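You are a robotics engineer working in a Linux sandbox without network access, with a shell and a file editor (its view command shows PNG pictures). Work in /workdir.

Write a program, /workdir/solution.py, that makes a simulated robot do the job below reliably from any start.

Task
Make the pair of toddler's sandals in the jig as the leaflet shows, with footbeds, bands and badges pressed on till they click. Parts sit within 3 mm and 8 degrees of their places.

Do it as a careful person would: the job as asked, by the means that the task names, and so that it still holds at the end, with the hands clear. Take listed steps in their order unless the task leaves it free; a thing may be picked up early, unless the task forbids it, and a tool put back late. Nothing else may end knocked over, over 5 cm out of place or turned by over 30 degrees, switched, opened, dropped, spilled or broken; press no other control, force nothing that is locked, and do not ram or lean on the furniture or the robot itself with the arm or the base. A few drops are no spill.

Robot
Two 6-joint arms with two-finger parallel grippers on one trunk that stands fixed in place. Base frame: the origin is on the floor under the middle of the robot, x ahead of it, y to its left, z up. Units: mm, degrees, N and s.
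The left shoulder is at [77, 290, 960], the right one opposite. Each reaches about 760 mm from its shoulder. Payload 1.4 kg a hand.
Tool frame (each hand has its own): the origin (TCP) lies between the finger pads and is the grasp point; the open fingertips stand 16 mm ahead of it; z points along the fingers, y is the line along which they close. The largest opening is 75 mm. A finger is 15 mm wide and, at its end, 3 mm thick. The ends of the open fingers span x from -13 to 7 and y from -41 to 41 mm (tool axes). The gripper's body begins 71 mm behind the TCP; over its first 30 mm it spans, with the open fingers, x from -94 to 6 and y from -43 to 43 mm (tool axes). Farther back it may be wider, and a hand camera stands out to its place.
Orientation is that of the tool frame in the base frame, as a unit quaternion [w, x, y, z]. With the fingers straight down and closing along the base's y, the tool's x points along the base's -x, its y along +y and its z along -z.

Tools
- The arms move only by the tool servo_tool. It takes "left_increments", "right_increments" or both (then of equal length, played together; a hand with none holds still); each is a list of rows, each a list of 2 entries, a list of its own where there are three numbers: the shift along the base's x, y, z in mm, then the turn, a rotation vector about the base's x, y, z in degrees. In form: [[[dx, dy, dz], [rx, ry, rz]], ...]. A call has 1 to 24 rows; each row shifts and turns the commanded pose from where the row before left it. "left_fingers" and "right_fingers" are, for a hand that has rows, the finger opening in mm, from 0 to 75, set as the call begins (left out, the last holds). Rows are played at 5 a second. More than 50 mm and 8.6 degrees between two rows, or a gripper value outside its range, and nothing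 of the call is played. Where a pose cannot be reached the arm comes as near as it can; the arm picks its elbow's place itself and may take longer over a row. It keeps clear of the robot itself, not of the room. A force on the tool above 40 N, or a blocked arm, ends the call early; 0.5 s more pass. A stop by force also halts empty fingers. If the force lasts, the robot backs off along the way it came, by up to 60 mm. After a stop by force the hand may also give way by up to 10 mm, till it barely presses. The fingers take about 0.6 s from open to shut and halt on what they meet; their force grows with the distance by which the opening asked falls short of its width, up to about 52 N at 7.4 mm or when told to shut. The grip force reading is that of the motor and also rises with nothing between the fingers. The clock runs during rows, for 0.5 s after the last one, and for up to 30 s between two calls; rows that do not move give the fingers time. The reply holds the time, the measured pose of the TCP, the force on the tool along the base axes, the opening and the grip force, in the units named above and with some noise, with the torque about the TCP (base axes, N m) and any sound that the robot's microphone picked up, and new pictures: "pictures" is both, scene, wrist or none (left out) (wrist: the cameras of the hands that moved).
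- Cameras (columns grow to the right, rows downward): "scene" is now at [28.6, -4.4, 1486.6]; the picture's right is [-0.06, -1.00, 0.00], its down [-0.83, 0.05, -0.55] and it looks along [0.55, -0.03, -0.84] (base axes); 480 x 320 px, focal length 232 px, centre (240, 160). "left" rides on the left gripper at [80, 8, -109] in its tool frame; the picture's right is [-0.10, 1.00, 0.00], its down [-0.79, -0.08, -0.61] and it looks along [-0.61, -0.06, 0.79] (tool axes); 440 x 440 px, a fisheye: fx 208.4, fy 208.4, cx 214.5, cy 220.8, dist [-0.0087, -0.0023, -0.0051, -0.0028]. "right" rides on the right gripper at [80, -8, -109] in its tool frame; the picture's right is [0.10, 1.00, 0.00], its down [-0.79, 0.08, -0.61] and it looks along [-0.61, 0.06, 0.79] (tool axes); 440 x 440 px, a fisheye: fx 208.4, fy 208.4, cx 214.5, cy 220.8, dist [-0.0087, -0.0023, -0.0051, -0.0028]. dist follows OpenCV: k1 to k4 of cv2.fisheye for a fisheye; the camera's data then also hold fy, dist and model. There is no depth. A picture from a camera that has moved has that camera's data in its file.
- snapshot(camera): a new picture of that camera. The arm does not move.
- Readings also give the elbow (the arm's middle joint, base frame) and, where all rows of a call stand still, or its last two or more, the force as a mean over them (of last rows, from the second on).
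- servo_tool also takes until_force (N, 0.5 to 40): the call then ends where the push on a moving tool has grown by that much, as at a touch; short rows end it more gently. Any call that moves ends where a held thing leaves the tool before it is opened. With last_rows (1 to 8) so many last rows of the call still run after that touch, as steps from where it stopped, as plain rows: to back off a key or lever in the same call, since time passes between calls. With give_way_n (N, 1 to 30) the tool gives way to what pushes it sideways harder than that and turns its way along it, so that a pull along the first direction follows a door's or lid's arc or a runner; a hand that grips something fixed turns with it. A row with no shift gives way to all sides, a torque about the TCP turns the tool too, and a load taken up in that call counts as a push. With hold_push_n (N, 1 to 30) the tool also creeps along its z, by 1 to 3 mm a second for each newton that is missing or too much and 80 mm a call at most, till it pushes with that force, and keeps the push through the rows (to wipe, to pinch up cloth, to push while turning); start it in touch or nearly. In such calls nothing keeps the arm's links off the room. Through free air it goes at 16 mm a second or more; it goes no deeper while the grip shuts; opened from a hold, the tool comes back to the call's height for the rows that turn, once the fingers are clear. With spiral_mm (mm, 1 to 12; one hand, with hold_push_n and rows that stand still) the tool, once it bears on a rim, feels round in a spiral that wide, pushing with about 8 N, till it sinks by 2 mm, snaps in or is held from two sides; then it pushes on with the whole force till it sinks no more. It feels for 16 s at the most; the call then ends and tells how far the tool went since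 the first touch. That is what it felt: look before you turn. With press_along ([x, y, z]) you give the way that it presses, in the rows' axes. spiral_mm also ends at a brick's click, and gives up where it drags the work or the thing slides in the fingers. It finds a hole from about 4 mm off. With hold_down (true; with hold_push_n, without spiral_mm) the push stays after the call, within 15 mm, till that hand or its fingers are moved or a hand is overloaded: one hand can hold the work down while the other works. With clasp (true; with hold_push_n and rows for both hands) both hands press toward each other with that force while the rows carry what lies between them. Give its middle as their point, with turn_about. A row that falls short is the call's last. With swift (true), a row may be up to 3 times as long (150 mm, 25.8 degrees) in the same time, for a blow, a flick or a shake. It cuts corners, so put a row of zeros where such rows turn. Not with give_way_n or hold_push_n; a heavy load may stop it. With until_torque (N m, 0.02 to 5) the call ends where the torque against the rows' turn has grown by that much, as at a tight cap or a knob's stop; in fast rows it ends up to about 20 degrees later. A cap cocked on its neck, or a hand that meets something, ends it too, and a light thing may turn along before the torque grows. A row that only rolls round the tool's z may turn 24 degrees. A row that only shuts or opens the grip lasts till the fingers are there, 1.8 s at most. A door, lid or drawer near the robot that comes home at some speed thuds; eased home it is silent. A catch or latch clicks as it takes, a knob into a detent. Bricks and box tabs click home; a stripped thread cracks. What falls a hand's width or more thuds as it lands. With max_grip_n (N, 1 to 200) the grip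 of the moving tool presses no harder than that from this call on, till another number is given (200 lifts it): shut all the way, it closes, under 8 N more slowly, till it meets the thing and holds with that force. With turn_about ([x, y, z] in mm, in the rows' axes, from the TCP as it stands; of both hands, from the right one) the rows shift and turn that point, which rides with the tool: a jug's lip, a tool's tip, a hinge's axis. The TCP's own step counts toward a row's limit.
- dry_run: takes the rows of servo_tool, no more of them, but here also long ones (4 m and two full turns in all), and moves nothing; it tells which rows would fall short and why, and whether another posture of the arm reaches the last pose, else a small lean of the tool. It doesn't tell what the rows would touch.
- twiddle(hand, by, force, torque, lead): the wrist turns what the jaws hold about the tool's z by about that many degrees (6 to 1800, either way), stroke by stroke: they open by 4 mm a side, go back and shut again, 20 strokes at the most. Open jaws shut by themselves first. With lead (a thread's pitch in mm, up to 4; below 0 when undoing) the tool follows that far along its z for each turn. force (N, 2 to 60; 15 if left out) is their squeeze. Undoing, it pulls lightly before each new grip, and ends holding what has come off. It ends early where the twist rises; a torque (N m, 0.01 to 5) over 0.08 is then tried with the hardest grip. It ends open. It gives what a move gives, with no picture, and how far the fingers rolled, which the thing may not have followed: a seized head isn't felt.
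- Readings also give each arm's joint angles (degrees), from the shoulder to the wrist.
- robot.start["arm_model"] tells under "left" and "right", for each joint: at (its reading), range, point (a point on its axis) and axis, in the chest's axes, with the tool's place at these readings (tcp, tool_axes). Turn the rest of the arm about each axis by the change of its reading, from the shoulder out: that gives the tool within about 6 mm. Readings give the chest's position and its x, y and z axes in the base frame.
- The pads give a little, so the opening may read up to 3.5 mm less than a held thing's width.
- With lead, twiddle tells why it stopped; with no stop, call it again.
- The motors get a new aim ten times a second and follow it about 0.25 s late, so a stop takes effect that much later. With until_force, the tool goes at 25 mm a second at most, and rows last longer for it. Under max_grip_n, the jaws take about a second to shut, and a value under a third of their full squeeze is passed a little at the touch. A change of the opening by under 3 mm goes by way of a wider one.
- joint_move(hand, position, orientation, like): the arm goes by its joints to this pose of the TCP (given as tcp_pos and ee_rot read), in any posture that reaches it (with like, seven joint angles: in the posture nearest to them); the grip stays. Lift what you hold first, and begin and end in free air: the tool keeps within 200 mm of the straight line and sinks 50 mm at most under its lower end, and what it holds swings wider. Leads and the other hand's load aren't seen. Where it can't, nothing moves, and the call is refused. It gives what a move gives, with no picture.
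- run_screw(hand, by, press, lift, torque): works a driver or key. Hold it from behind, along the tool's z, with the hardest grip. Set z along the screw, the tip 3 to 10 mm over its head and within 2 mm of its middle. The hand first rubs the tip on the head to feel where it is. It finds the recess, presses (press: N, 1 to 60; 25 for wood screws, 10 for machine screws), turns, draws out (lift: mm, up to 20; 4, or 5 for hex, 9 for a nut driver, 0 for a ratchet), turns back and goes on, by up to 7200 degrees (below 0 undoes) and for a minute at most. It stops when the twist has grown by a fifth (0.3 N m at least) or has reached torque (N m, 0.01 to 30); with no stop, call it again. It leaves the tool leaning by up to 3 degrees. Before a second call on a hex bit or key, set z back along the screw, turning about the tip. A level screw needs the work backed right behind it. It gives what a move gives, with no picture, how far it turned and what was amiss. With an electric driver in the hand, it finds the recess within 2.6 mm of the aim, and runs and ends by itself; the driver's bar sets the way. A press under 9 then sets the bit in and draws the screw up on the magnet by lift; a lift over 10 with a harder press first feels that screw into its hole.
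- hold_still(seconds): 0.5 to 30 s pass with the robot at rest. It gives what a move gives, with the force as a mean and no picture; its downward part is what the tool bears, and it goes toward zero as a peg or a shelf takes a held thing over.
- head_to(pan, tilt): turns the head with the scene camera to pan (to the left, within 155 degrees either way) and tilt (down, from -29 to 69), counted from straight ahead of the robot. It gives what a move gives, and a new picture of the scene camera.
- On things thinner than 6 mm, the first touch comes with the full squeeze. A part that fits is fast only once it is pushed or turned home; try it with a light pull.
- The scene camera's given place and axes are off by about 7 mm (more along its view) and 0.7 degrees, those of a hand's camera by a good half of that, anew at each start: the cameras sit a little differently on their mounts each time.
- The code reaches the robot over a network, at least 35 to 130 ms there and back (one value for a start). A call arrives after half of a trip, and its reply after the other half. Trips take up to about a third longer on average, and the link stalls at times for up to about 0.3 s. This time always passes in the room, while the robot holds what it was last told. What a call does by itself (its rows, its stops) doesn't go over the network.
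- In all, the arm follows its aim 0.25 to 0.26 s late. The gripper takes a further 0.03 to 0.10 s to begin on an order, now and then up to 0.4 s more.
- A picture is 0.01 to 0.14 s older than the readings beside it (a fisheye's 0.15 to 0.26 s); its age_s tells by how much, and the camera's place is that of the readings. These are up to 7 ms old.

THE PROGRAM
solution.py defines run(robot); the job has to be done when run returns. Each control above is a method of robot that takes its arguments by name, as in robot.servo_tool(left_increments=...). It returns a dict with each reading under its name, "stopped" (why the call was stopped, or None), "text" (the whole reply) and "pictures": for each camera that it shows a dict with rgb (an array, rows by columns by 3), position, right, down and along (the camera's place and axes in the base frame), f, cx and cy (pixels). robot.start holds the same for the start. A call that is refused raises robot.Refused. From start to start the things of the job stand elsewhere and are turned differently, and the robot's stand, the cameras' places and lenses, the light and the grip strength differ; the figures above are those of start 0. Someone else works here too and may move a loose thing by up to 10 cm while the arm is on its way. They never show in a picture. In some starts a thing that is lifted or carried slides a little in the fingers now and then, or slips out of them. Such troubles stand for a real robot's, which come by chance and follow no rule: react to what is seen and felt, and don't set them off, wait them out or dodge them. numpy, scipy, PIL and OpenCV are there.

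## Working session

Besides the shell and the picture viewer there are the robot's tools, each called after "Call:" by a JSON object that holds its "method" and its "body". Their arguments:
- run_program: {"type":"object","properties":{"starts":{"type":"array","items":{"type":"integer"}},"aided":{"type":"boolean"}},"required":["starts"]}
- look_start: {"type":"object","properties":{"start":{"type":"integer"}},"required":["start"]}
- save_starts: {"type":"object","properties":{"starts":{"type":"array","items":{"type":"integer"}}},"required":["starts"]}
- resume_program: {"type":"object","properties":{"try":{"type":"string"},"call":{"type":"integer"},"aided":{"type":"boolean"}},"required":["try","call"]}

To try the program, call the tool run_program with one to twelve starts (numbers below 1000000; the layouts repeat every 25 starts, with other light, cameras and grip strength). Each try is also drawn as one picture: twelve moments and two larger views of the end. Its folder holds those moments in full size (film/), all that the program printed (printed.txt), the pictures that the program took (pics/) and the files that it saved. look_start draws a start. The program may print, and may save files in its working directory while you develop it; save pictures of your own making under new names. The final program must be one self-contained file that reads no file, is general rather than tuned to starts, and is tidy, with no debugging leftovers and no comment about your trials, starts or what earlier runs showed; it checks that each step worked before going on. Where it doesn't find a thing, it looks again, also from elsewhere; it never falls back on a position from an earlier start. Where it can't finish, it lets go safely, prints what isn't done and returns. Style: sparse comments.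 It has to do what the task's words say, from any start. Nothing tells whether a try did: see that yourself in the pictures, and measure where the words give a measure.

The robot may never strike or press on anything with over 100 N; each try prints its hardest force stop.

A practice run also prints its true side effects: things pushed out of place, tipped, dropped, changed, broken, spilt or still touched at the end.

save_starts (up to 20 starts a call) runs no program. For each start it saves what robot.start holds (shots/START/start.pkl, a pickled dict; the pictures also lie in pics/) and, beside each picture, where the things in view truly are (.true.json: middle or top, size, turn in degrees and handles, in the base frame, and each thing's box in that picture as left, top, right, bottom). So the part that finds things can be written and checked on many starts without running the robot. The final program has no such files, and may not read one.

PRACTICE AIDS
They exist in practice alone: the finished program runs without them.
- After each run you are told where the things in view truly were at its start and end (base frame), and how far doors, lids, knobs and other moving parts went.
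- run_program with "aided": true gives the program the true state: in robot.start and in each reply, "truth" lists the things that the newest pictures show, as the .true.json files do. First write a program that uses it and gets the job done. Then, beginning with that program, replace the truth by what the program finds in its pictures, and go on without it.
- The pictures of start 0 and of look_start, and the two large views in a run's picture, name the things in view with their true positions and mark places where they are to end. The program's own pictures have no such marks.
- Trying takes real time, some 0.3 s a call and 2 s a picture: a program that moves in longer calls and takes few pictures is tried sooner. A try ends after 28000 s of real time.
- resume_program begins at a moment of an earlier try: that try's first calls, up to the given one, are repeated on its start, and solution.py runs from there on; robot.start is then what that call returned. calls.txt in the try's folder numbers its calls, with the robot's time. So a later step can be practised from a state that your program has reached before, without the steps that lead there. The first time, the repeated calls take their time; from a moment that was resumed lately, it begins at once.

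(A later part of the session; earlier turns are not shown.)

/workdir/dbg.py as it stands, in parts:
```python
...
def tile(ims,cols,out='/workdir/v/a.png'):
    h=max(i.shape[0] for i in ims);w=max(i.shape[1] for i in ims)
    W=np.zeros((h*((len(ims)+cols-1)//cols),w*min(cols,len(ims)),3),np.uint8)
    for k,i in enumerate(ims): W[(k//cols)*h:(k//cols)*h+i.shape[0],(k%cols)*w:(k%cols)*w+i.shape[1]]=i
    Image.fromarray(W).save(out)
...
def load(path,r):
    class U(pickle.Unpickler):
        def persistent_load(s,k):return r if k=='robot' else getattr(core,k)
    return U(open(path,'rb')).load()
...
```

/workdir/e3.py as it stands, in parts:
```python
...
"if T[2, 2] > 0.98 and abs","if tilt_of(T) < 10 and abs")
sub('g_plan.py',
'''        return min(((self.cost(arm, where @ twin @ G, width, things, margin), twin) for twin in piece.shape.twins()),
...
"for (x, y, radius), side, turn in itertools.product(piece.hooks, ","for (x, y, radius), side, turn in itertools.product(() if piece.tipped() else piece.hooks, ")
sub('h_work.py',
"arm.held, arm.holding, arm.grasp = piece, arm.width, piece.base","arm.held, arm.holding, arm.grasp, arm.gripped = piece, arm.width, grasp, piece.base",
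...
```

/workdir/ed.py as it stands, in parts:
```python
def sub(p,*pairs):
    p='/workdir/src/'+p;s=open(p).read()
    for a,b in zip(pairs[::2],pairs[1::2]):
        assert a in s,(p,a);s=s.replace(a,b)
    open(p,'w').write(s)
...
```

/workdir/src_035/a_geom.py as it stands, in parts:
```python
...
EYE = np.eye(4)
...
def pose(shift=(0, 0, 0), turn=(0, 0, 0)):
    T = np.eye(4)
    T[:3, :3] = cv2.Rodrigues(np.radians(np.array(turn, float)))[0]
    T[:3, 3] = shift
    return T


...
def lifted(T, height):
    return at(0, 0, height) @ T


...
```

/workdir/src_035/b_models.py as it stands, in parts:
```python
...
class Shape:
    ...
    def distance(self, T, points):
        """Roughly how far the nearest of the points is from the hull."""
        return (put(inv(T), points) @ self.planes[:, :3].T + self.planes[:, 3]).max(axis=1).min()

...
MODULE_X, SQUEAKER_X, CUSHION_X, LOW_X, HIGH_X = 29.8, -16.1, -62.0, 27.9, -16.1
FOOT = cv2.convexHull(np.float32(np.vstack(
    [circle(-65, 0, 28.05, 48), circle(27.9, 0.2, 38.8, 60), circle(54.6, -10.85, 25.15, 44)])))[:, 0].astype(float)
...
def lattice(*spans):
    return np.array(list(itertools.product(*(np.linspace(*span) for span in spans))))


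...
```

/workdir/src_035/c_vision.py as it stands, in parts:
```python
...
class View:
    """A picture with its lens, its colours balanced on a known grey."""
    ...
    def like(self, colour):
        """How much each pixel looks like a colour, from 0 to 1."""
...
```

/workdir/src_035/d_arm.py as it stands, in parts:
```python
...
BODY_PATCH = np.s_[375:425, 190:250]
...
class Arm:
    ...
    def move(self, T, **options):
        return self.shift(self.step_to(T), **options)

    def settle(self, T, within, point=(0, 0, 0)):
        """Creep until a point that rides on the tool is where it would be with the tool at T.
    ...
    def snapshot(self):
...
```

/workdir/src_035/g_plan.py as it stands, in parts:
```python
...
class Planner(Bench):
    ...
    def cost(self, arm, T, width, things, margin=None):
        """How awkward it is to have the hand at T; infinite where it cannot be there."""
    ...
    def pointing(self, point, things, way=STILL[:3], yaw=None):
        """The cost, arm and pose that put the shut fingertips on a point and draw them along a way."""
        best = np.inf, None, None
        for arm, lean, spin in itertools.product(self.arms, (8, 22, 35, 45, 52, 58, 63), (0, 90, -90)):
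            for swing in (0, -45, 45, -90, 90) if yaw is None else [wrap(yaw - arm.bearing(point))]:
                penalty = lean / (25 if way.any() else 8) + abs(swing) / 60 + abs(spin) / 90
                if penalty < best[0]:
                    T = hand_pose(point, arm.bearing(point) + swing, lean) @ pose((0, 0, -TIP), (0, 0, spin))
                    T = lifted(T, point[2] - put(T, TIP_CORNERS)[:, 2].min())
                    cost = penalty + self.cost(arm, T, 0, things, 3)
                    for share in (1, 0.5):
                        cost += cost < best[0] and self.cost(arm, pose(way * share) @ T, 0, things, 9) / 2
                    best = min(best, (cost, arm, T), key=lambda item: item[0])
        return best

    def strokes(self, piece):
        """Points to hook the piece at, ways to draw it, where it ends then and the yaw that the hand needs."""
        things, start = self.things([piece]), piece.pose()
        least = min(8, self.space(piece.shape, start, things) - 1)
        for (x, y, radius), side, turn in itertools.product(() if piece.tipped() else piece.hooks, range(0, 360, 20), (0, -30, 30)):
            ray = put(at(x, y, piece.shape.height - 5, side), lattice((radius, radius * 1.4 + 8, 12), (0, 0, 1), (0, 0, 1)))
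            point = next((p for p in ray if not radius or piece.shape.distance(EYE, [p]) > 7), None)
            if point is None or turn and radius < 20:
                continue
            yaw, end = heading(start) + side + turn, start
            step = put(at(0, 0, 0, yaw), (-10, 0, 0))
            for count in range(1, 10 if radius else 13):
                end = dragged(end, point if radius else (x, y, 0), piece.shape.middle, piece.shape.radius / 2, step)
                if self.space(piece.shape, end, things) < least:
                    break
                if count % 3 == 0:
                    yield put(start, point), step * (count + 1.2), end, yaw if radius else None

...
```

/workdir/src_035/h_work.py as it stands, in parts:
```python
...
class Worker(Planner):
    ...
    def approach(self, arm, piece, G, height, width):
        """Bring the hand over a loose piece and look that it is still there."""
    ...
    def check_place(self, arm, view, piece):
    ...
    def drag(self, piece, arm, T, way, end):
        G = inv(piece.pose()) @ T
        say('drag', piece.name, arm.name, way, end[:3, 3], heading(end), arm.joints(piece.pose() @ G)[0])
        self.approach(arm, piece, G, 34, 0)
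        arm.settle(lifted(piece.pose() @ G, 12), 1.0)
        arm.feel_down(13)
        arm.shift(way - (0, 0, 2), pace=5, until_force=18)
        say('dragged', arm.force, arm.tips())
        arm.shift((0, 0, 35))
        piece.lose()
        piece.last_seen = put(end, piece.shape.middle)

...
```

View /workdir/runs/035_start251/film.png

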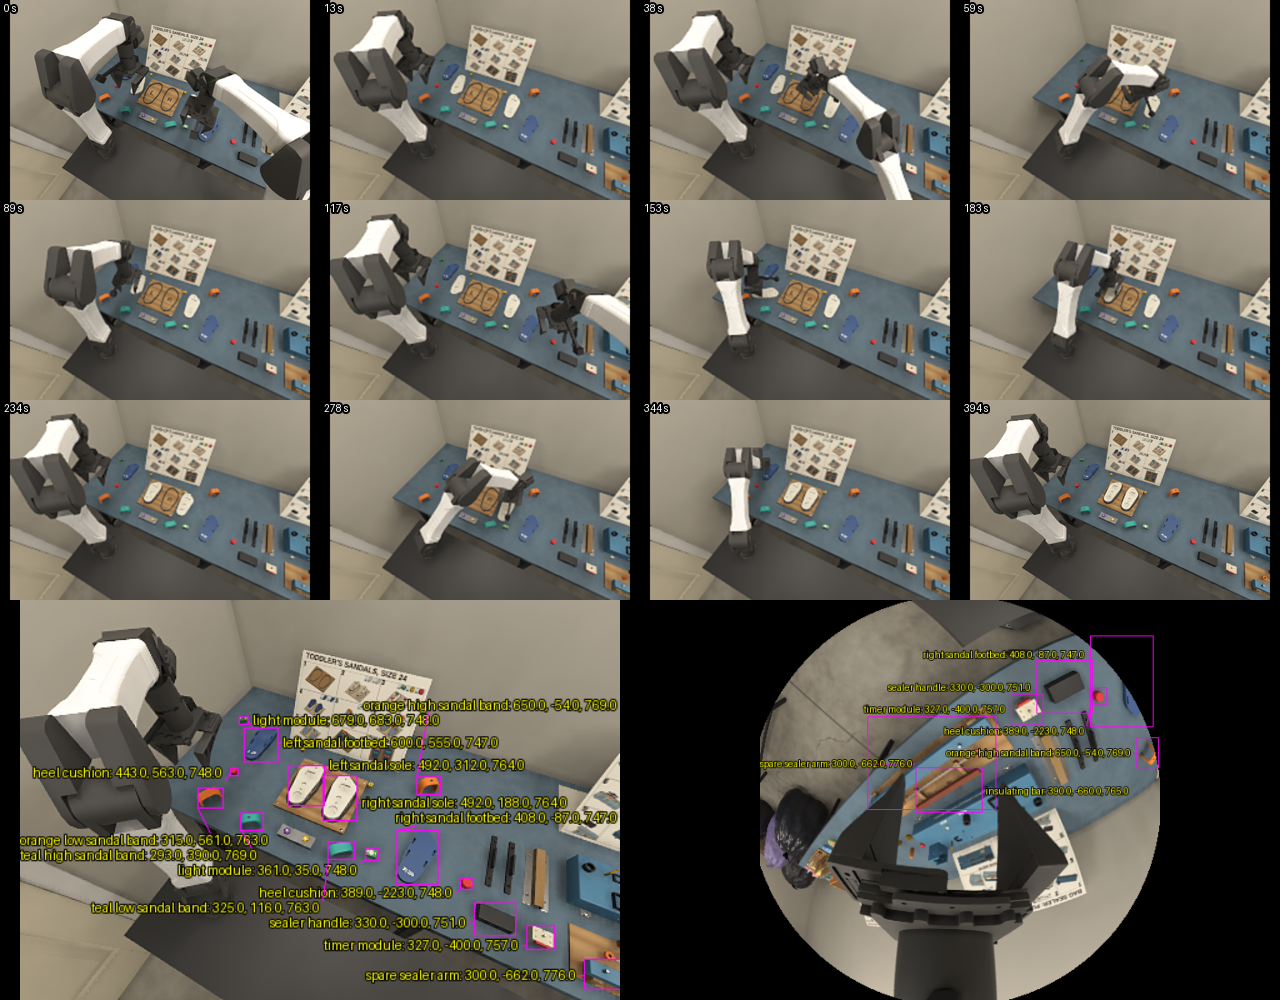

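```bash
cd /workdir && ls runs/035_start251/ runs/035_start251/pics | head -30; grep -n "stop\|reach" runs/035_start251/calls.txt | cut -c1-260 | tail -20; tail -60 runs/035_start251/calls.txt | cut -c1-200
```

```text
runs/035_start251/:
calls.txt
film
film.png
pics
printed.txt
solution.py

runs/035_start251/pics:
000_left.json
000_left.png
000_right.json
000_right.png
000_scene.json
000_scene.png
004_scene.json
004_scene.png
011_right.json
011_right.png
014_right.json
014_right.png
016_right.json
016_right.png
019_right.json
019_right.png
021_right.json
021_right.png
024_right.json
024_right.png
030_left.json
137 288.6 s servo_tool
138 288.6 s snapshot
139 290.4 s servo_tool
140 290.4 s snapshot
141 291.7 s servo_tool
142 293.2 s servo_tool
143 294.4 s servo_tool
144 295.5 s servo_tool
145 297.0 s servo_tool
146 298.2 s servo_tool
147 301.4 s servo_tool
148 301.4 s snapshot
149 303.1 s servo_tool
150 303.1 s snapshot
151 304.4 s servo_tool
152 306.9 s servo_tool
153 308.6 s servo_tool
154 308.7 s snapshot
155 309.7 s servo_tool
156 311.1 s servo_tool
157 311.1 s snapshot
158 316.0 s servo_tool
159 316.1 s snapshot
160 321.2 s servo_tool
161 321.2 s snapshot
162 322.7 s servo_tool
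163 326.4 s servo_tool
164 326.5 s snapshot
165 331.5 s servo_tool
166 331.5 s snapshot
167 332.8 s servo_tool
168 333.9 s servo_tool
169 336.1 s servo_tool
170 337.2 s servo_tool
171 342.3 s servo_tool
172 343.7 s servo_tool
173 347.5 s servo_tool
174 347.5 s snapshot
175 349.4 s servo_tool
176 349.5 s snapshot
177 352.1 s servo_tool
178 352.1 s snapshot
179 354.5 s servo_tool
180 354.6 s snapshot
181 363.8 s servo_tool
182 363.9 s snapshot
183 367.4 s servo_tool
184 367.4 s snapshot
185 371.7 s servo_tool
186 371.8 s snapshot
187 375.5 s servo_tool
188 375.6 s snapshot
189 378.3 s servo_tool
190 378.4 s snapshot
191 382.1 s servo_tool
192 382.1 s snapshot
193 386.6 s servo_tool
194 386.7 s snapshot
195 392.5 s servo_tool
196 393.7 s servo_tool
```

```bash
cd /workdir && ls runs | awk -F'start' '{ if ($2%25==1) print }'; cat exp.py; cat sol_dev.py; cat dbg.py | head -80
```

```text
002_start1
021_start1
024_start126
025_start151
027_start176
035_start251
import sys; sys.path.insert(0,'/workdir')
from dbg import *
import traceback,contextlib,rec,re
def refresh(W):
    W.__dict__.setdefault('failures',[])
    for p in W.fixed:p.share=None
    W.fixed[1].shape,W.fixed[2].shape=rim_shape(1),rim_shape(-1)
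    for a in W.arms:a.__dict__.setdefault('popped',False)
    for T in (PLATE,):W.fixed[0].shape=T
    for p,q in zip(W.pieces,parts_list(Belief(),W.fixed[0])):
        for k,v in vars(q).items():
            if k in('shape','seat','entry','grasps','pads','hooks','clicks') or not hasattr(p,k):setattr(p,k,v)
def harness(body):
  def run(robot):
    r=Logged(robot)
    with open('out.txt','w',buffering=1) as f,contextlib.redirect_stdout(f):
      try:
        print('began',time.strftime('%H:%M:%S'),os.getcwd())
        rec.install(core,'cases.pk',lambda:r.n+r.base)
        if robot.start.get('time_s',1)>0:
            start=re.search(r'start(\d+)',os.getcwd())[1]
            path,*at_=[l for l in open('/workdir/resume.txt') if f'start{start}/' in l][0].split();r.base=int(path[-8:-4]);W=load('/workdir/'+path,r);r.base=int(at_[0]) if at_ else r.base;print('== checkpoint',r.base);refresh(W);at_ and [a.read(r.start) for a in W.arms]
            if len(at_)>1:
                p=next(p for p in W.pieces if not p.done);p.lose();p.last_seen=np.array(at_[1:],float)
                W.busy=max(W.arms,key=lambda a:size(a.tool()[:3,3]-a.rest[:3,3]))
        else:
            W=Worker(r);W.prepare()
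        body(W,r)
      except Exception:traceback.print_exc(file=f)
      finally:r.save();print('ended',time.strftime('%H:%M:%S'),'cpu',time.process_time())
  return run
import sys; sys.path.insert(0,'/workdir')
from exp import *
@harness
def run(W,r):
    try:
        for p in W.pieces:
            if not p.done:dump(W,r,p.name);W.fit(p)
    except Trouble as e:print('GAVE UP',e)
    dump(W,r,'end');W.finish()
import sys,pickle,time
sys.path.insert(0,'/workdir')
import core
from core import *
from PIL import Image
np.set_printoptions(precision=2,suppress=True,linewidth=190)
def tile(ims,cols,out='/workdir/v/a.png'):
    h=max(i.shape[0] for i in ims);w=max(i.shape[1] for i in ims)
    W=np.zeros((h*((len(ims)+cols-1)//cols),w*min(cols,len(ims)),3),np.uint8)
    for k,i in enumerate(ims): W[(k//cols)*h:(k//cols)*h+i.shape[0],(k%cols)*w:(k%cols)*w+i.shape[1]]=i
    Image.fromarray(W).save(out)
def overlay(arm,view,parts,k=2,fingers=False,others=()):
    im=cv2.resize(np.uint8(np.clip(view.image,0,255)),None,fx=k,fy=k,interpolation=cv2.INTER_CUBIC)
    E=[(p.shape.colour,p.pose(),visible_edges(view,p.shape,p.pose(),arm.solids()+[(o.shape,o.pose()) for o in (*parts,*others) if o is not p and o.name!='jig'])) for p in parts]
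    if fingers:E.append(('dark',arm.tool(),finger_edges(arm.width)))
    for c,T,(P,D,O,S,W) in E:
        if len(P)<2:continue
        uv,n=view.normals(put(T,P),D@T[:3,:3].T,O@T[:3,:3].T);d,f=view.seek_edges(uv,n,2,c,S)
        for u,nn,dd,ff in zip(uv,n,d,f):
            a=((u+.5)*k-.5)*8
            cv2.circle(im,tuple(np.int32(a)),7,(0,255,0) if ff else (255,0,255),-1,cv2.LINE_AA,3)
            if ff and abs(dd)>.35:cv2.line(im,tuple(np.int32(a)),tuple(np.int32(a+nn*dd*k*8*3)),(255,0,0),1,cv2.LINE_AA,3)
    return im[::-1,::-1]
class Fake:
    def __init__(s,start):s.start=start
    def snapshot(s,camera):return s.start
class Logged:
    """wraps the robot, keeps every call"""
    cap=1100
    def __init__(s,r):s.base=0;s.r=r;s.start=r.start;s.Refused=r.Refused;s.n=0;s.f=open('log.pk','wb');pickle.dump(('start',{},r.start),s.f)
    def __getattr__(s,n):
        def f(**k):
            if s.n>s.cap:raise EOFError('dev cap')
            o=getattr(s.r,n)(**k);s.n+=1;pickle.dump((n,k,o),s.f);s.f.flush()
            ex=[l for l in o['text'].split('\n') if not l.startswith(('left_','right_','time_s','chest','head pan','left joints allow','right joints allow','pictures','stops so'))]
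            if ex and n!='snapshot':print("   #",s.n+s.base,*[e.replace('the force on the tool changed by as much as was asked','force').split('; the commanded')[0][:300] for e in ex])
            return o
        return f
    def save(s):s.f.close()
def truth_of(o):
    return {(t['name'],tuple(t['centre'])):t for t in o.get('truth',[])}
def report(B,start):
    sys.path.insert(0,'/workdir');from tab import things
    T=things(start%25);b=[t['centre'] for t in T if 'star' in t['name']][0];J=at(b[0]+176,b[1]+30.6,740)
    for p in B.pieces:
        if p.base is None:print(p.name,'NOT FOUND');continue
        M=J@inv(B.jig)@p.pose();c=put(M,p.shape.middle);key=p.name.split()[-1]
        C=[t for t in T if key in t['name'] and (key!='band' or p.shape.colour in t['name'] and p.name.split()[1] in t['name']) and (key not in('sole','footbed') or p.name.split()[0] in t['name']) and (key!='badge' or p.name.split()[1] in t['name'])]
        if not C:print(p.name,c,'no truth');continue
        t=min(C,key=lambda t:size(c-t['centre']));print(f'{p.name:20s} {p.score:.2f}',c-t['centre'],round(wrap(heading(M)-t['yaw']-90,p.shape.period or 1),1))
class Replay:
    def __init__(s,L):s.L=L;s.start=L[0][2];s.i=0;s.Refused=RuntimeError
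    def __getattr__(s,n):
        def f(**k):
            s.i+=1
            if s.i>=len(s.L):raise EOFError
            assert s.L[s.i][0]==n,(s.i,n,s.L[s.i][0]);return s.L[s.i][2]
        return f
import io,os,glob
def dump(W,r,tag):
    """checkpoint for resume_program"""
    class P(pickle.Pickler):
        def persistent_id(s,o):
            if o is r:return 'robot'
            for n in ('NEXT_JOB','PLATE','HOLDER','LEAFLET','MODULE','SQUEAKER','CUSHION','EYE'):
                if o is getattr(core,n):return n
    n=r.n+r.base
    with open(f'ck_{n:04d}.pkl','wb') as f:P(f).dump(W)
    print(f'== checkpoint {n} {tag}')
def load(path,r):
    class U(pickle.Unpickler):
        def persistent_load(s,k):return r if k=='robot' else getattr(core,k)
    return U(open(path,'rb')).load()
def wire(view,items,k=4,half=70,centre=None):
    im=cv2.resize(np.uint8(np.clip(view.image,0,255)),None,fx=k,fy=k,interpolation=cv2.INTER_CUBIC)
    for P,c in items:
        for u in view.project(P):
            if np.all(np.abs(u)<1000):cv2.circle(im,tuple(np.int32(((u+.5)*k-.5)*8)),6,c,-1,cv2.LINE_AA,3)
    im=im[::-1,::-1];c=np.int32((439-view.project(centre))*k) if centre is not None else np.array([222,225])*k
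    c=np.clip(c,half*k,(440-half)*k)
```

```bash
cd /workdir && for r in 024_start126 025_start151 027_start176; do echo == $r; grep -n -A7 "^drag left light" runs/$r/out.txt | cut -c1-200 | head -50; done; grep -h -A8 "^drag " runs/030_*/out.txt | grep -c "met something"; grep -h "^drag " runs/030_*/out.txt | wc -l
```

```text
== 024_start126
== 025_start151
74:drag left light module left [-30.78 -28.58   0.  ] [691.18 680.37 739.71] 22.88 [-34.39  86.43  41.84 -17.48  98.13  96.19]
75-confirm left light module 0.19 [711.76 699.42 747.71] tint 0.42879546
76-resight left light module [(np.float64(0.97), np.float64(5.53), array([699.89, 694.4 , 739.7 ]))]
77-confirm left light module 0.79 [699.51 691.82 747.71] tint 0.90534425
78-   # 121 stopped in row 4 (left hand): force
79-dragged [ 3.6  2.1 -1.1] 753.73
80-resight left light module [(np.float64(0.95), np.float64(1.78), array([672.29, 669.45, 739.7 ]))]
81-confirm left light module 0.9 [669.21 667.77 747.7 ] tint 0.95666176
== 027_start176
66:drag left light module left [-92.14 -43.75   0.  ] [627.77 649.6  739.71] 25.42 [-38.66  84.56  46.09 -19.34  79.56  86.83]
67-confirm left light module 0.92 [709.   688.34 747.72] tint 0.9458886
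68-dragged [ 2.4  2.2 -1. ] 755.94
69-resight left light module [(np.float64(0.93), np.float64(1.56), array([629.21, 643.98, 739.7 ]))]
70-plan left light module left 40 29.6 5 (array([417.85, 459.43, 740.  ]), np.float64(0.0))
71-confirm left light module 0.84 [627.1  643.09 747.71] tint 0.9014116
72-   # 123 stopped in row 4 (left hand): force
73-   # 124 stopped in row 17 (left hand): force
2
11
```

```bash
cd /workdir && python3 - <<'E'
from dbg import *
ims=[]
for n in (162,164,166,174,176,178):
    import glob
    f=glob.glob(f'runs/035_start251/pics/{n}_left.png')
    if f: ims.append(np.array(Image.open(f[0]).convert('RGB'))[::-1,::-1])
print(len(ims)); tile(ims,3)
E
ls runs/035_start251/pics | tail -44 | grep png | tr '\n' ' '
```

```text
2
166_left.png 168_left.png 170_left.png 179_left.png 181_left.png 186_left.png 189_left.png 191_left.png 193_left.png 197_left.png 199_left.png 208_left.png 210_left.png 212_left.png 214_left.png 217_left.png 219_left.png 221_left.png 223_left.png 225_left.png 227_left.png 230_left.png 
```

```bash
cd /workdir && python3 - <<'E'
from dbg import *
ims=[np.array(Image.open(f'runs/035_start251/pics/{n}_left.png').convert('RGB'))[::-1,::-1] for n in (181,186,189,191,193,197,199,208)]
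tile(ims,4)
E
```

```text
(no output)
```

View /workdir/v/a.png

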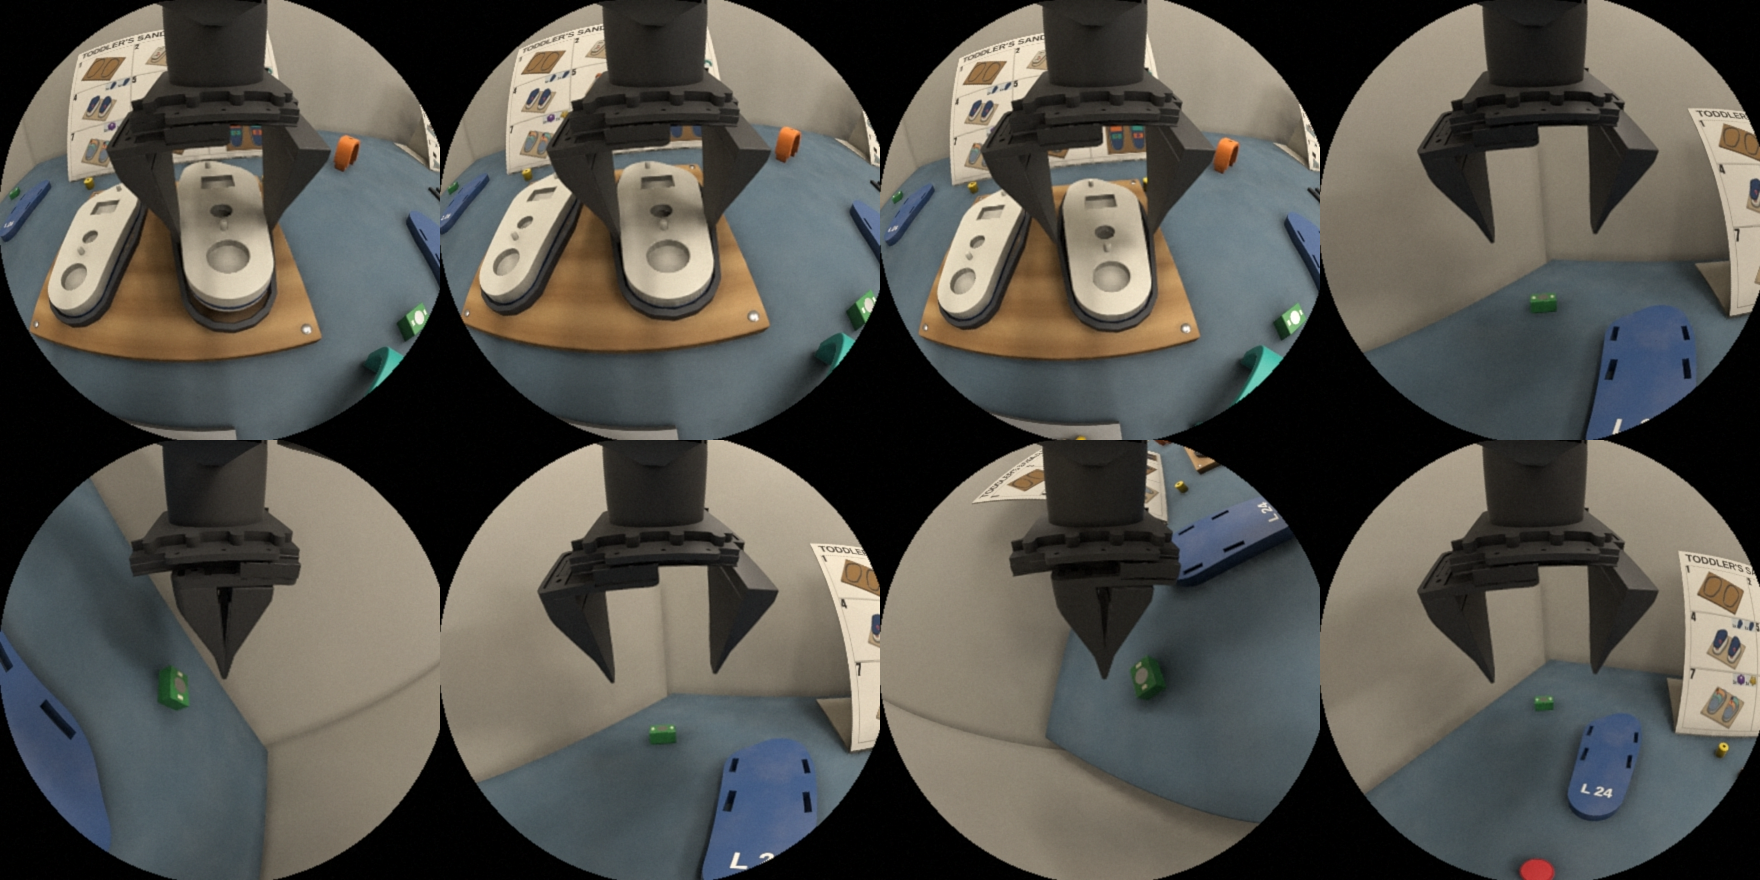

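```bash
cd /workdir && grep "^survey" runs/035_start261/printed.txt | grep "band"; grep -v "^watch\|^refit\|^ *near\|^ *miss" runs/035_start261/printed.txt | sed -n '/^plan left low band\|^confirm left low band/,$p' | sed 's/np.float64//g; s/np.float32//g; s/\(\.[0-9][0-9]\)[0-9]*/\1/g' | cut -c1-170 | head -90
```

```text
survey right low band 0.94 [ 335.38757235 -320.17947225  740.        ] -9.0
survey left high band 0.93 [428.02182401 213.66630789 740.        ] 24.0
survey left low band 0.8 [ 734.27961344 -382.63707996  740.        ] 109.0
survey right high band 0.47 [371.87145351 400.40413356 740.        ] 117.0
plan left low band right 49 28 5 (array([ 431.50, -188.15 ,  740.        ]), 120, 0)
confirm left low band 0.77 [ 733.21 -379.96  763.00] tint ((1.0), (0.98))
confirm left low band 0.77 [ 733.79 -379.24  762.99] tint ((1.0), (0.99))
grip 27.6 28 [ 0.06 -0.47  0.83  0.07 -0.01 -0.34]
plan left low band left 34 69 5 False
confirm left low band 0.21 [ 431.93 -188.61  763.00] tint ((1.0), (0.41))
resight left low band [((0.73), (3.12), array([ 432.40, -205.06,  740.        ]))]
confirm left low band 0.51 [ 433.05 -209.13  762.81] tint ((1.0), (0.71))
the left low band has been moved
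plan left low band left 40 69 5 False
confirm left low band 0.35 [ 433.12 -207.82  762.92] tint ((1.0), (0.68))
resight left low band [((0.73), (3.89), array([ 433.20, -203.67,  740.        ]))]
confirm left low band 0.5 [ 438.55 -207.62  762.92] tint ((1.0), (0.63))
the left low band is not where it was
hunt left low band 4 False 0.81 0.82 [ 427.09 -189.06  768.15] 123.0 [ 431.72 -186.45  769.59] [0.21 0.13 0.96]
hunt left low band 4 True 0.81 0.75 [ 429.96 -187.37  763.        ] 123.0 [ 420.96 -191.93  774.5       ] [-8.33e-01 -5.51e-01  6.12e-17]
apart left low band [(True, (0.89)), (False, (0.90))]
confirm left low band 0.64 [ 431.48 -186.19  763.01] tint ((1.0), (0.98))
resight left low band [((0.89), (2.96), array([ 432.03, -186.44,  740.        ]))]
confirm left low band 0.65 [ 431.79 -186.11  763.02] tint ((1.0), (0.98))
plan left low band left 34 69 5 False
confirm left low band 0.26 [ 431.67 -186.75  763.21] tint ((1.0), (0.35))
resight left low band [((0.71), (3.27), array([ 434.71, -204.08,  740.        ]))]
confirm left low band 0.49 [ 435.78  -209.70  762.90] tint ((1.0), (0.64))
the left low band is not where it was
hunt left low band 4 False 0.81 0.82 [ 427.11 -188.93  767.38] -57.0 [ 431.78 -186.54    768.02] [0.14 0.11 0.98]
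hunt left low band 4 True 0.8 0.75 [ 427.25 -188.60  763.        ] 123.0 [ 425.52 -190.00  774.5       ] [8.33e-01 5.51e-01 6.12e-17]
plan left low band left 40 69 5 False
confirm left low band 0.33 [ 428.81 -197.01  762.81] tint ((1.0), (0.37))
resight left low band [((0.71), (2.98), array([ 436.28, -211.41,  740.        ]))]
confirm left low band 0.46 [ 436.85  -209.11  763.03] tint ((1.0), (0.65))
the left low band is not where it was
hunt left low band 4 False 0.82 0.82 [ 427.65 -188.48  767.21 ] -58.5 [ 430.21  -187.36  766.54 ] [0.10 0.08 0.99]
hunt left low band 4 True 0.82 0.74 [ 427.73 -188.22  763.        ] -57.0 [ 424.43 -190.39  774.5       ] [8.57e-01 5.15e-01 6.12e-17]
plan left low band left 40 69 5 False
confirm left low band 0.41 [ 429.66 -197.60  762.76] tint ((1.0), (0.33))
resight left low band [((0.75), (2.8), array([ 441.85 , -216.54,  740.        ]))]
confirm left low band 0.53 [ 439.15 -213.88  762.80 ] tint ((1.0), (0.58))
the left low band has been moved
apart left low band [(True, (0.91)), (False, (0.88))]
confirm left low band 0.0 [ 439.10 -213.83  762.81] tint ((1.0), (0.00))
resight left low band [((0.92), (2.81), array([ 431.93, -185.34 ,  740.        ]))]
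confirm left low band 0.71 [ 431.88 -184.99   763.03] tint ((1.0), (0.98))
plan left low band right 45 69 5 False
confirm left low band 0.26 [ 431.71 -185.18   763.11] tint ((1.0), (0.28))
resight left low band [((0.67), (3.58), array([ 436.65, -202.87,  740.        ]))]
confirm left low band 0.49 [ 439.86 -207.35  762.99] tint ((1.0), (0.60))
the left low band is not where it was
hunt left low band 4 False 0.81 0.82 [ 427.25 -187.98  767.93] 124.5 [ 430.11 -187.48  767.80] [0.09 0.09 0.99]
hunt left low band 4 True 0.81 0.75 [ 429.43 -186.98  763.        ] -57.0 [ 423.50 -190.54  774.5       ] [8.14e-01 5.80e-01 6.12e-17]
plan left low band left 49 69 5 False
confirm left low band 0.2 [ 428.90 -189.87   762.89] tint ((1.0), (0.24))
resight left low band [((0.61), (3.03), array([ 438.69, -218.00 ,  740.        ]))]
confirm left low band 0.55 [ 439.51 -213.78  763.17] tint ((1.0), (0.52))
the left low band has been moved
plan left low band left 45 69 5 False
confirm left low band 0.52 [ 440.29 -214.48  763.10] tint ((1.0), (0.71))
resight left low band [((0.72), (4.24), array([ 436.24, -206.47,  740.        ]))]
confirm left low band 0.45 [ 437.29 -207.76   762.82] tint ((1.0), (0.62))
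the left low band is not where it was
hunt left low band 4 False 0.81 0.81 [ 429.90 -187.35  768.79] 123.0 [ 430.85 -187.45  766.66] [0.05 0.06 0.99]
hunt left low band 4 True 0.8 0.76 [ 430.12 -186.95  763.        ] 124.5 [ 424.13 -190.55  774.5       ] [8.14e-01 5.80e-01 6.12e-17]
apart left low band [(True, (0.88)), (False, (0.90))]
confirm left low band 0.65 [ 431.81 -186.09  763.02] tint ((1.0), (0.97))
resight left low band [((0.89), (2.96), array([ 431.90, -186.43,  740.        ]))]
confirm left low band 0.65 [ 431.90 -186.07  763.02] tint ((1.0), (0.97))
plan left low band left 40 69 5 False
confirm left low band 0.24 [ 431.54 -186.73  763.19] tint ((1.0), (0.30))
resight left low band [((0.71), (3.29), array([ 434.79, -205.87,  740.        ]))]
confirm left low band 0.45 [ 436.63 -211.28  762.96] tint ((1.0), (0.62))
the left low band is not where it was
hunt left low band 4 False 0.81 0.82 [ 427.94 -188.41  765.54] 124.5 [ 430.69 -187.29  765.29] [0.06 0.07  0.99]
hunt left low band 4 True 0.81 0.75 [ 427.58 -188.72   763.        ] 123.0 [ 424.91 -190.21  774.5       ] [8.29e-01 5.59e-01 6.12e-17]
plan left low band right 45 69 5 False
confirm left low band 0.3 [ 429.91 -194.71   762.74] tint ((1.0), (0.36))
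resight left low band [((0.71), (3.26), array([ 441.97 , -211.95,  740.        ]))]
confirm left low band 0.42 [ 440.53 -209.04  762.91] tint ((1.0), (0.59))
the left low band is not where it was
hunt left low band 4 False 0.8 0.81 [ 427.66 -188.85  766.15] -58.5 [ 427.08 -188.55  768.42] [-0.14 -0.09  0.98]
hunt left low band 4 True 0.8 0.75 [ 427.16 -188.52  763.        ] 123.0 [ 420.22 -191.87  774.5       ] [-7.98e-01 -6.01e-01  6.12e-17]
plan left low band left 49 69 5 False
confirm left low band 0.39 [ 430.40  -197.18  763.00] tint ((1.0), (0.33))
resight left low band [((0.62), (3.16), array([ 440.75, -216.06 ,  740.        ]))]
confirm left low band 0.56 [ 440.67 -212.53  763.18] tint ((1.0), (0.51))
the left low band has been moved
apart left low band [(True, (0.91)), (False, (0.88))]
confirm left low band 0.0 [ 440.66 -212.53  763.18] tint ((1.0), (0.00))
resight left low band [((0.91), (2.81), array([ 431.94, -184.75,  740.        ]))]
confirm left low band 0.64 [ 431.81 -185.18  763.02] tint ((1.0), (0.98))
plan left low band left 40 69 5 False
```

```bash
cd /workdir && cat t52.py; sed -n 80,140p dbg.py; ls runs/*/log.pk | wc -l; ls runs/030_start225
```

```text
# replay all hunts of the drop batch: finds groups of 4 snapshots before each recorded case
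from t51 import *
import re
run=sys.argv[1]
L,base=read_log(run);d=read_log.dir
f=open(d+'/cases.pk','rb');C=[]
try:
    while 1:C.append(pickle.load(f))
except EOFError:pass
names=[l.split()[1:4] for l in open(d+'/out.txt') if l.startswith('hunt')]
cks=sorted(int(x[-8:-4]) for x in glob.glob(d+'/ck_*'))
last=None;cnt={}
for c,n in zip(C,names):
    key=' '.join(w for w in n if not w.isdigit());cnt[key]=cnt.get(key,0)+1
    if cnt[key]>2:continue
    sn=[i for i in range(1,c['i']+1) if L[i][0]=='snapshot'][-4:]
    ck=max(k for k in cks if k<sn[0])
    k2=key.split()[-1] if 'badge' not in key else key.split()[1]
    T=[t for t in L[sn[-1]][2].get('truth',[]) if k2 in t['name'] and (k2!='band' or key.split()[1] in t['name'] and c['shape'].colour in t['name'])]
    near=meeting([Silhouette.line(l,l.seen) for l in c['looks']])
    W,p,views,_=setup(run,ck,key,sn,near)
    t=time.time()
    try:W.hunt(p)
    except Exception as e:print('ERR',repr(e))
    T=sorted(T,key=lambda t:size(near-t['centre']))[:1]
    print('=>',run,sn[0],key,None if p.base is None else (p.centre().round(1),round(float(np.degrees(np.arccos(min(p.pose()[2,2],1))))),p.ground),'TRUE',[(t['centre'],t['tilt']) for t in T],round(time.time()-t))
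    c=np.clip(c,half*k,(440-half)*k)
    return np.ascontiguousarray(im[c[1]-half*k:c[1]+half*k,c[0]-half*k:c[0]+half*k])
def scene_wire(W,arm,view,k=4,half=70):
    items=[(put(arm.tool(),finger_edges(arm.width)[0]),(0,255,255))]
    for p in W.known()+W.fixed:
        if size(p.centre()-arm.tool()[:3,3])<170:
            E=visible_edges(view,p.shape,p.pose(),arm.solids()+[(o.shape,o.pose()) for o in W.known() if o is not p])
            if len(E[0]):items.append((put(p.pose(),E[0]),(255,255,0) if p.holder else (255,0,255)))
    return wire(view,items,k,half)
def read_log(run):
    import re
    d=glob.glob(f'/workdir/runs/{run}*' if '_' not in run else f'/workdir/runs/{run}'.replace('_','_start') if 'start' not in run else f'/workdir/runs/{run}')[0]
    if os.path.exists(d+'/log.pkl'):L=pickle.load(open(d+'/log.pkl','rb'))
    else:
        L=[];f=open(d+'/log.pk','rb')
        try:
            while 1:L.append(pickle.load(f))
        except (EOFError,pickle.UnpicklingError):pass
    read_log.dir=d
    return L,int(re.search(r'checkpoint (\d+)',open(d+'/out.txt').read())[1]) if L[0][2].get('time_s',1)>0 else 0
def replay(run,ck,until,show=(),k=4,half=70,cols=3,step=None):
    """re-run the present code on a log from a checkpoint; overlays at the listed calls"""
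    import re
    L,base=read_log(run);d=read_log.dir
    ims=[];last={}
    class R(Replay):
        def __getattr__(s,n):
            f=Replay.__getattr__(s,n)
            def g(**kw):
                if s.i+base in show and last:
                    im=scene_wire(W,last['arm'],last['view'],k,half);cv2.putText(im,str(s.i+base),(4,18),0,.6,(255,255,0),2);ims.append(im)
                if s.i+base>=until:raise EOFError
                return f(**kw)
            return g
    r=R(L);r.i=ck-base
    W=load(f'{d}/ck_{ck:04d}.pkl',r) if ck else Worker(r)
    snap=Arm.snapshot
    def spy(a):
        v=snap(a);last.update(arm=a,view=v);return v
    Arm.snapshot=spy
    try:
        if step:step(W)
        else:
            if not ck:W.prepare()
            for p in W.pieces:
                if not p.done:W.fit(p)
    except EOFError:pass
    finally:Arm.snapshot=snap
    if ims:tile(ims,cols)
    return W,last,L,base
def true_state(W,o,start_truth):
    """compare beliefs with the truth in a reply"""
    if not o.get('truth') or W.jig is None:return {}
    b=[t['centre'] for t in start_truth if 'star' in t['name']]
    if not b:return {}
    J=at(b[0][0]+176,b[0][1]+30.6,740)@inv(W.jig);out={}
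    for p in W.known():
        key=p.name.split()[-1]
        C=[t for t in o['truth'] if key in t['name'] and (key!='band' or p.shape.colour in t['name'] and p.name.split()[1] in t['name']) and (key not in('sole','footbed') or p.name.split()[0] in t['name']) and (key!='badge' or p.name.split()[1] in t['name']) and (key!='module' or 'light' in t['name'])]
        if not C:continue
        M=J@p.pose();c=put(M,p.shape.middle);t=min(C,key=lambda t:size(c-t['centre']))
77
calls.txt
cases.pk
ck_0047.pkl
ck_0099.pkl
ck_0132.pkl
ck_0158.pkl
ck_0179.pkl
ck_0208.pkl
ck_0235.pkl
ck_0258.pkl
ck_0280.pkl
ck_0405.pkl
ck_0430.pkl
ck_0449.pkl
ck_0473.pkl
ck_0524.pkl
ck_0549.pkl
ck_0568.pkl
ck_0590.pkl
film
film.png
log.pk
out.txt
pics
printed.txt
solution.py
```

```bash
cd /workdir && f(){ grep -v "^watch\|^refit\|^ *near\|^ *miss" runs/035_start$1/printed.txt | sed -n "/$2/,\$p" | sed 's/np.float64//g; s/np.float32//g; s/\(\.[0-9][0-9]\)[0-9]*/\1/g' | cut -c1-170 | head -$3; }; f 268 "^plan right high band" 40; echo; f 257 "^plan left star" 24; echo; grep -A22 "^plan left light" runs/035_start257/printed.txt | sed 's/np.float64//g; s/np.float32//g; s/\(\.[0-9][0-9]\)[0-9]*/\1/g' | cut -c1-170; grep "^survey" runs/035_start271/printed.txt | grep "band"
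```

```text
plan right high band right 12 60 5 False
confirm right high band 0.97 [ 247.58 -356.55  768.90] tint ((1.0), (0.70))
confirm right high band 0.97 [ 247.45 -357.08  768.88] tint ((1.0), (0.65))
the fingers met something beside the right high band
plan right high band right 20 60 5 False
confirm right high band 0.97 [ 247.65 -357.18  768.87] tint ((1.0), (0.63))
confirm right high band 0.91 [ 247.71 -357.01  768.88 ] tint ((1.0), (0.57))
the fingers met something beside the right high band
confirm right high band 0.99 [ 247.99 -356.11  768.87] tint ((1.0), (0.99))
plan right high band right 4 60 5 False
confirm right high band 0.96 [ 247.92 -356.17  768.85] tint ((1.0), (0.77))
confirm right high band 0.97 [ 247.90  -356.31  768.84] tint ((1.0), (0.75))
the fingers met something beside the right high band
plan right high band right 12 60 5 False
confirm right high band 1.0 [ 247.88 -356.42  768.83] tint ((1.0), (0.70))
confirm right high band 0.97 [ 247.89 -356.49  768.83] tint ((1.0), (0.66))
the fingers met something beside the right high band
plan right high band right 20 60 5 False
confirm right high band 0.95 [ 247.87 -356.71  768.83] tint ((1.0), (0.63))
confirm right high band 0.94 [ 247.87 -356.66    768.83] tint ((1.0), (0.58))
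the fingers met something beside the right high band
confirm right high band 0.99 [ 248.06  -356.39  768.83] tint ((1.0), (0.98))
plan right high band right 4 60 5 False
confirm right high band 0.89 [ 248.04  -356.50  768.80] tint ((1.0), (0.78))
confirm right high band 0.98 [ 248.03 -356.49  768.80] tint ((1.0), (0.74))
the fingers met something beside the right high band
plan right high band right -5 60 5 False
confirm right high band 0.95 [ 248.21 -356.00  768.79] tint ((1.0), (0.84))
confirm right high band 0.99 [ 248.21 -355.96  768.79] tint ((1.0), (0.85))
grip 58.4 60 [-0.95 -0.24 -0.05   0.06  0.19  0.12]
inspect right high band 0.98 0.44 [-0.09  -0.23 -0.02 -0.04 -0.10  0.32]
plan left star badge right 12 20.92 5 False
confirm left star badge 0.96 [ 277.25 -134.03  758.49 ] tint ((1.0), (0.88))
touch 2.69
confirm left star badge 0.84 [ 277.72 -135.27  758.49] tint ((1.0), (0.86))
grip 19.6 20.92 [ 0.45 -0.36  0.91  0.01  0.02  0.09]
inspect left star badge 0.97 0.1 [ 0.00   0.04   0.05  0.01 -0.03  0.22]
plan right flower badge right 12 22.0 5 False
confirm right flower badge 0.9 [277.12 -73.26 758.48] tint ((1.0), (0.91))
touch 2.19

plan left star badge right 45 20.92 5 False
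confirm left star badge 0.74 [ 218.25 -132.84  758.49] tint ((1.0), (0.89))
touch 1.96
confirm left star badge 0.54 [ 219.55 -135.28  758.43] tint ((1.0), (0.85))
resight left star badge [((0.72), (5.66), array([ 218.19, -131.60,  751.        ]))]
confirm left star badge 0.47 [ 219.75  -135.53  758.46] tint ((1.0), (0.85))
the left star badge is not where it was
hunt left star badge 4 False 0.9 0.92 [ 218.53  -133.26  759.43] 0.0 [ 218.46  -131.87  765.45] [-0.13  -0.10 -0.98]
plan left star badge right 45 20.92 5 False
confirm left star badge 0.7 [ 218.42 -132.82   758.48] tint ((1.0), (0.89))
touch 1.79
confirm left star badge 0.52 [ 219.31 -134.76  758.45] tint ((1.0), (0.85))
resight left star badge [((0.72), (5.62), array([ 217.22, -130.77  ,  751.        ]))]
confirm left star badge 0.45 [ 216.48 -132.66  758.50] tint ((1.0), (0.87))
the left star badge is not where it was
hunt left star badge 4 False 0.92 0.93 [ 217.85 -132.28  760.60  ] -143.0 [ 218.23 -132.09  758.77] [0.04 0.12 0.99]
confirm left star badge 0.87 [ 218.61 -133.43  758.50] tint ((1.0), (0.92))
plan left star badge left -5 20.92 5 False
confirm left star badge 0.95 [ 218.84  -133.53  758.53] tint ((1.0), (0.88))
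touch 2.1
confirm left star badge 0.9 [ 219.00 -133.33  758.52 ] tint ((1.0), (0.91))
grip 19.9 20.92 [ 0.91 -1.21  1.66  -0.09 -0.23 -0.43]
inspect left star badge 0.98 0.19 [ 5.72e-02  1.37e-01  4.75e-02 -1.91e-02
  1.21e-05  1.65e-01]

plan left light module left 12 21.6 5 False
confirm left light module 0.98 [343.75  71.76 747.68 ] tint ((1.0), (0.89))
touch 0.14
confirm left light module 0.97 [343.29  71.74 747.64] tint ((1.0), (0.86))
grip 21.0 21.6 [-1.57 -0.63 -1.17 -0.18  0.23 -0.31]
refit left light module 0.96 None [-1.06 -0.04  -0.59  0.04  0.27 -0.01]
watch {'jig': 0.95, 'rim': None, 'left sole': 0.97, 'right sole': 1.0} [ 0.19  -0.47  0.17  0.09 -0.06  0.03]
refit left light module 0.88 None [-1.05 -0.04 -0.59  0.04  0.27 -0.01]
watch {'jig': 0.98, 'rim': None, 'left sole': 0.99, 'right sole': 1.0} [ 0.08 -0.42  0.02  0.09 -0.03  0.07]
   near 0 [-0.56  0.05  8.58 -0.18  0.17 -0.04]
   miss [-0.01 -0.35 -0.06 -0.51 -0.15  -0.10] 0.09 [0.6 0.1 3.1] 0 1.24
watch {'jig': 0.94, 'rim': None, 'left sole': 0.99, 'right sole': 1.0} [-0.08 -0.12  -0.07   0.15  0.03  0.01]
refit left light module 0.0 None [-0.48   0.36 -0.17  0.00 -0.02  -0.12]
inspect left light module 0.0 0.7 [-0.50  0.36 -0.17  0.00 -0.02 -0.13]
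the left light module is not home
watch {'jig': 0.91, 'rim': None, 'left sole': 1.0, 'right sole': 1.0} [ 0.63  0.59 -0.33   0.07  0.02   0.04]
watch {'jig': 0.74, 'rim': None, 'left sole': 0.96, 'right sole': 0.99} [ 0.13 -0.08  0.24  0.08  0.09  0.12]
watch {'jig': 0.92, 'rim': 0.31, 'left sole': 0.97, 'right sole': 1.0} [ 0.38 -0.22 -0.36 -0.05  0.01  0.13]
watch {'jig': 0.96, 'rim': (0.0), 'left sole': 0.93, 'right sole': 0.96} [ 0.02 -0.53  0.48 -0.05  0.03 -0.01]
hunt left light module 4 False 0.89 0.89 [431.59  -37.11 769.45] 0.0 [431.86 -36.78 769.54] [-0.05  0.01  0.99]
watch {'jig': 0.96, 'rim': (0.0), 'left sole': 0.96, 'right sole': 0.95} [ 0.07 -0.64  0.16 -0.00  0.11 -0.06  ]
refit left light module 1.0 None [ 0.21   0.26 -0.01 -0.00  0.00 -0.11]
inspect left light module 1.0 0.39 [ 0.22  0.26 -0.01 -0.00  0.00 -0.11]
survey left high band 0.92 [301.09811368 471.30800707 740.        ] 71.0
survey right low band 0.92 [ 347.68605818 -324.80342571  740.        ] 119.0
survey left low band 0.82 [ 747.60379168 -180.80939545  740.        ] 140.0
survey right high band 0.74 [319.95652148 143.18951831 740.        ] 156.0
```

```bash
cd /workdir && cat t51.py; python3 - <<'E'
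from ed import *
sub('h_work.py',"""        self.approach(arm, piece, G, 34, 0)
        arm.settle(""","""        self.approach(arm, piece, G, 34, 0)
        arm.move(lifted(piece.pose() @ G, 14), until_force=14)
        self.check_place(arm, arm.snapshot(), piece)
        arm.settle(""")
sub('g_plan.py',"self.cost(arm, T, 0, things, 3)","self.cost(arm, T, 0, things, min(self.margin, 3))",
 "self.cost(arm, pose(way * share) @ T, 0, things, 9)","self.cost(arm, pose(way * share) @ T, 0, things, 1.8 * self.margin)",
 "(8, 22, 35, 45, 52, 58, 63)","(8, 22, 35, 45, 52, 58, 63, 67)",
 "piece.shape.distance(EYE, [p]) > 7)","piece.shape.distance(EYE, [p]) > 3 + 0.8 * self.margin)",
 "lattice((radius, radius * 1.4 + 8, 12)","lattice((radius * 0.6, radius * 1.4 + 8, 24)")
E
grep -n "hooks" src/*.py | cut -c1-200
```

```text
# offline hunts: t51.py run ck key snapshots...
from dbg import *
import exp
def setup(run,ck,key,snaps,near=None):
    L,base=read_log(run);r=Replay(L);r.i=0
    W=load(f'{read_log.dir}/ck_{ck:04d}.pkl',r);exp.refresh(W)
    for a in W.arms:a.held=None
    p=next(p for p in W.pieces if key in p.name)
    p.locate(p.goal() if near is None else at(*near),SEATED);p.lose()
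    idx=[i-base for i in snaps];views=[]
    def look_at(*a):
        i=idx.pop(0);o=L[i][2];arm=[a for a in W.arms if a.name in o['pictures']][0]
        for j in range(max(i-3,1),i):
            if L[j][0]!='snapshot':arm.read(L[j][2])
        r.i=i-1;v=arm.snapshot();views.append((arm,v));return arm,v
    W.look_at=look_at
    return W,p,views,L
if __name__=='__main__':
    W,p,views,L=setup('029_203',433,'flower',[478,480,482,484])
    g=Bench.stray
    def spy(W,arm,view,shape,near,within):
        d=size(near-view.T[:3,3])
        for b in view.blobs(shape.colour):
            pt=view.on_level(np.argwhere(b)[:,::-1].mean(axis=0),near[2])
            print('blob',b.sum(),round(b.sum()*(d/view.focal[0]/shape.radius)**2,2),pt,near,W.on_bench(pt))
        o=g(W,arm,view,shape,near,within);print('->',o and (o.seen.sum(),o.depth.min()));return o
    Bench.stray=spy
    W.hunt(p)
    tile([np.uint8(np.clip(v.image,0,255))[::-1,::-1] for a,v in views]+[np.repeat(np.uint8(v.like('purple')*255)[::-1,::-1,None],3,2) for a,v in views],4)
src/e_parts.py:27:    serves to move it about the bench. pads are points on its top to press on. hooks are rounds
src/e_parts.py:31:    def __init__(self, belief, name, shape, support, seat, entry, grips, pads=((0, 0),), hooks=(), clicks=False):
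src/e_parts.py:35:        self.pads, self.hooks = [(x, y, shape.height) for x, y in pads], hooks
src/e_parts.py:100:                [across(shape, yaw, POCKET + 1) for yaw in yaws], hooks=[(0, 0, size(shape.corners[:, :2]).max())])
src/g_plan.py:141:        for (x, y, radius), side, turn in itertools.product(() if piece.tipped() else piece.hooks, range(0, 360, 20), (0, -30, 30)):
```

```bash
cd /workdir && ls runs/035_start261/pics | grep png | head -32 | tr '\n' ' '; python3 - <<'E'
from dbg import *
import json
def load_view(f):
    j=json.load(open(f[:-4]+'.json'));j['rgb']=np.array(Image.open(f).convert('RGB'));return j
ims=[]
for s in (261,271):
    F=sorted(glob.glob(f'runs/035_start{s}/pics/0??_left.png'))[7:11]
    print(F)
    for f in F:
        j=load_view(f);v=View(j,j['rgb'][BODY_PATCH].mean(axis=(0,1)))
        im=j['rgb'].copy();m=v.like('orange')>0.5
        e=m^ndimage.binary_dilation(m);im[e]=(0,255,0)
        ims.append(im[::-1,::-1])
tile(ims,4)
E
```

```text
000_left.png 000_right.png 000_scene.png 004_scene.png 010_right.png 012_right.png 015_right.png 017_right.png 020_right.png 022_right.png 028_left.png 030_left.png 033_left.png 035_left.png 038_left.png 040_left.png 043_left.png 046_left.png 048_left.png 051_left.png 055_right.png 058_right.png 060_right.png 063_right.png 067_left.png 069_left.png 076_left.png 085_left.png 088_left.png 096_left.png 098_left.png 104_left.png ['runs/035_start261/pics/043_left.png', 'runs/035_start261/pics/046_left.png', 'runs/035_start261/pics/048_left.png', 'runs/035_start261/pics/051_left.png']
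['runs/035_start271/pics/045_left.png', 'runs/035_start271/pics/047_left.png', 'runs/035_start271/pics/050_left.png', 'runs/035_start271/pics/052_left.png']
```

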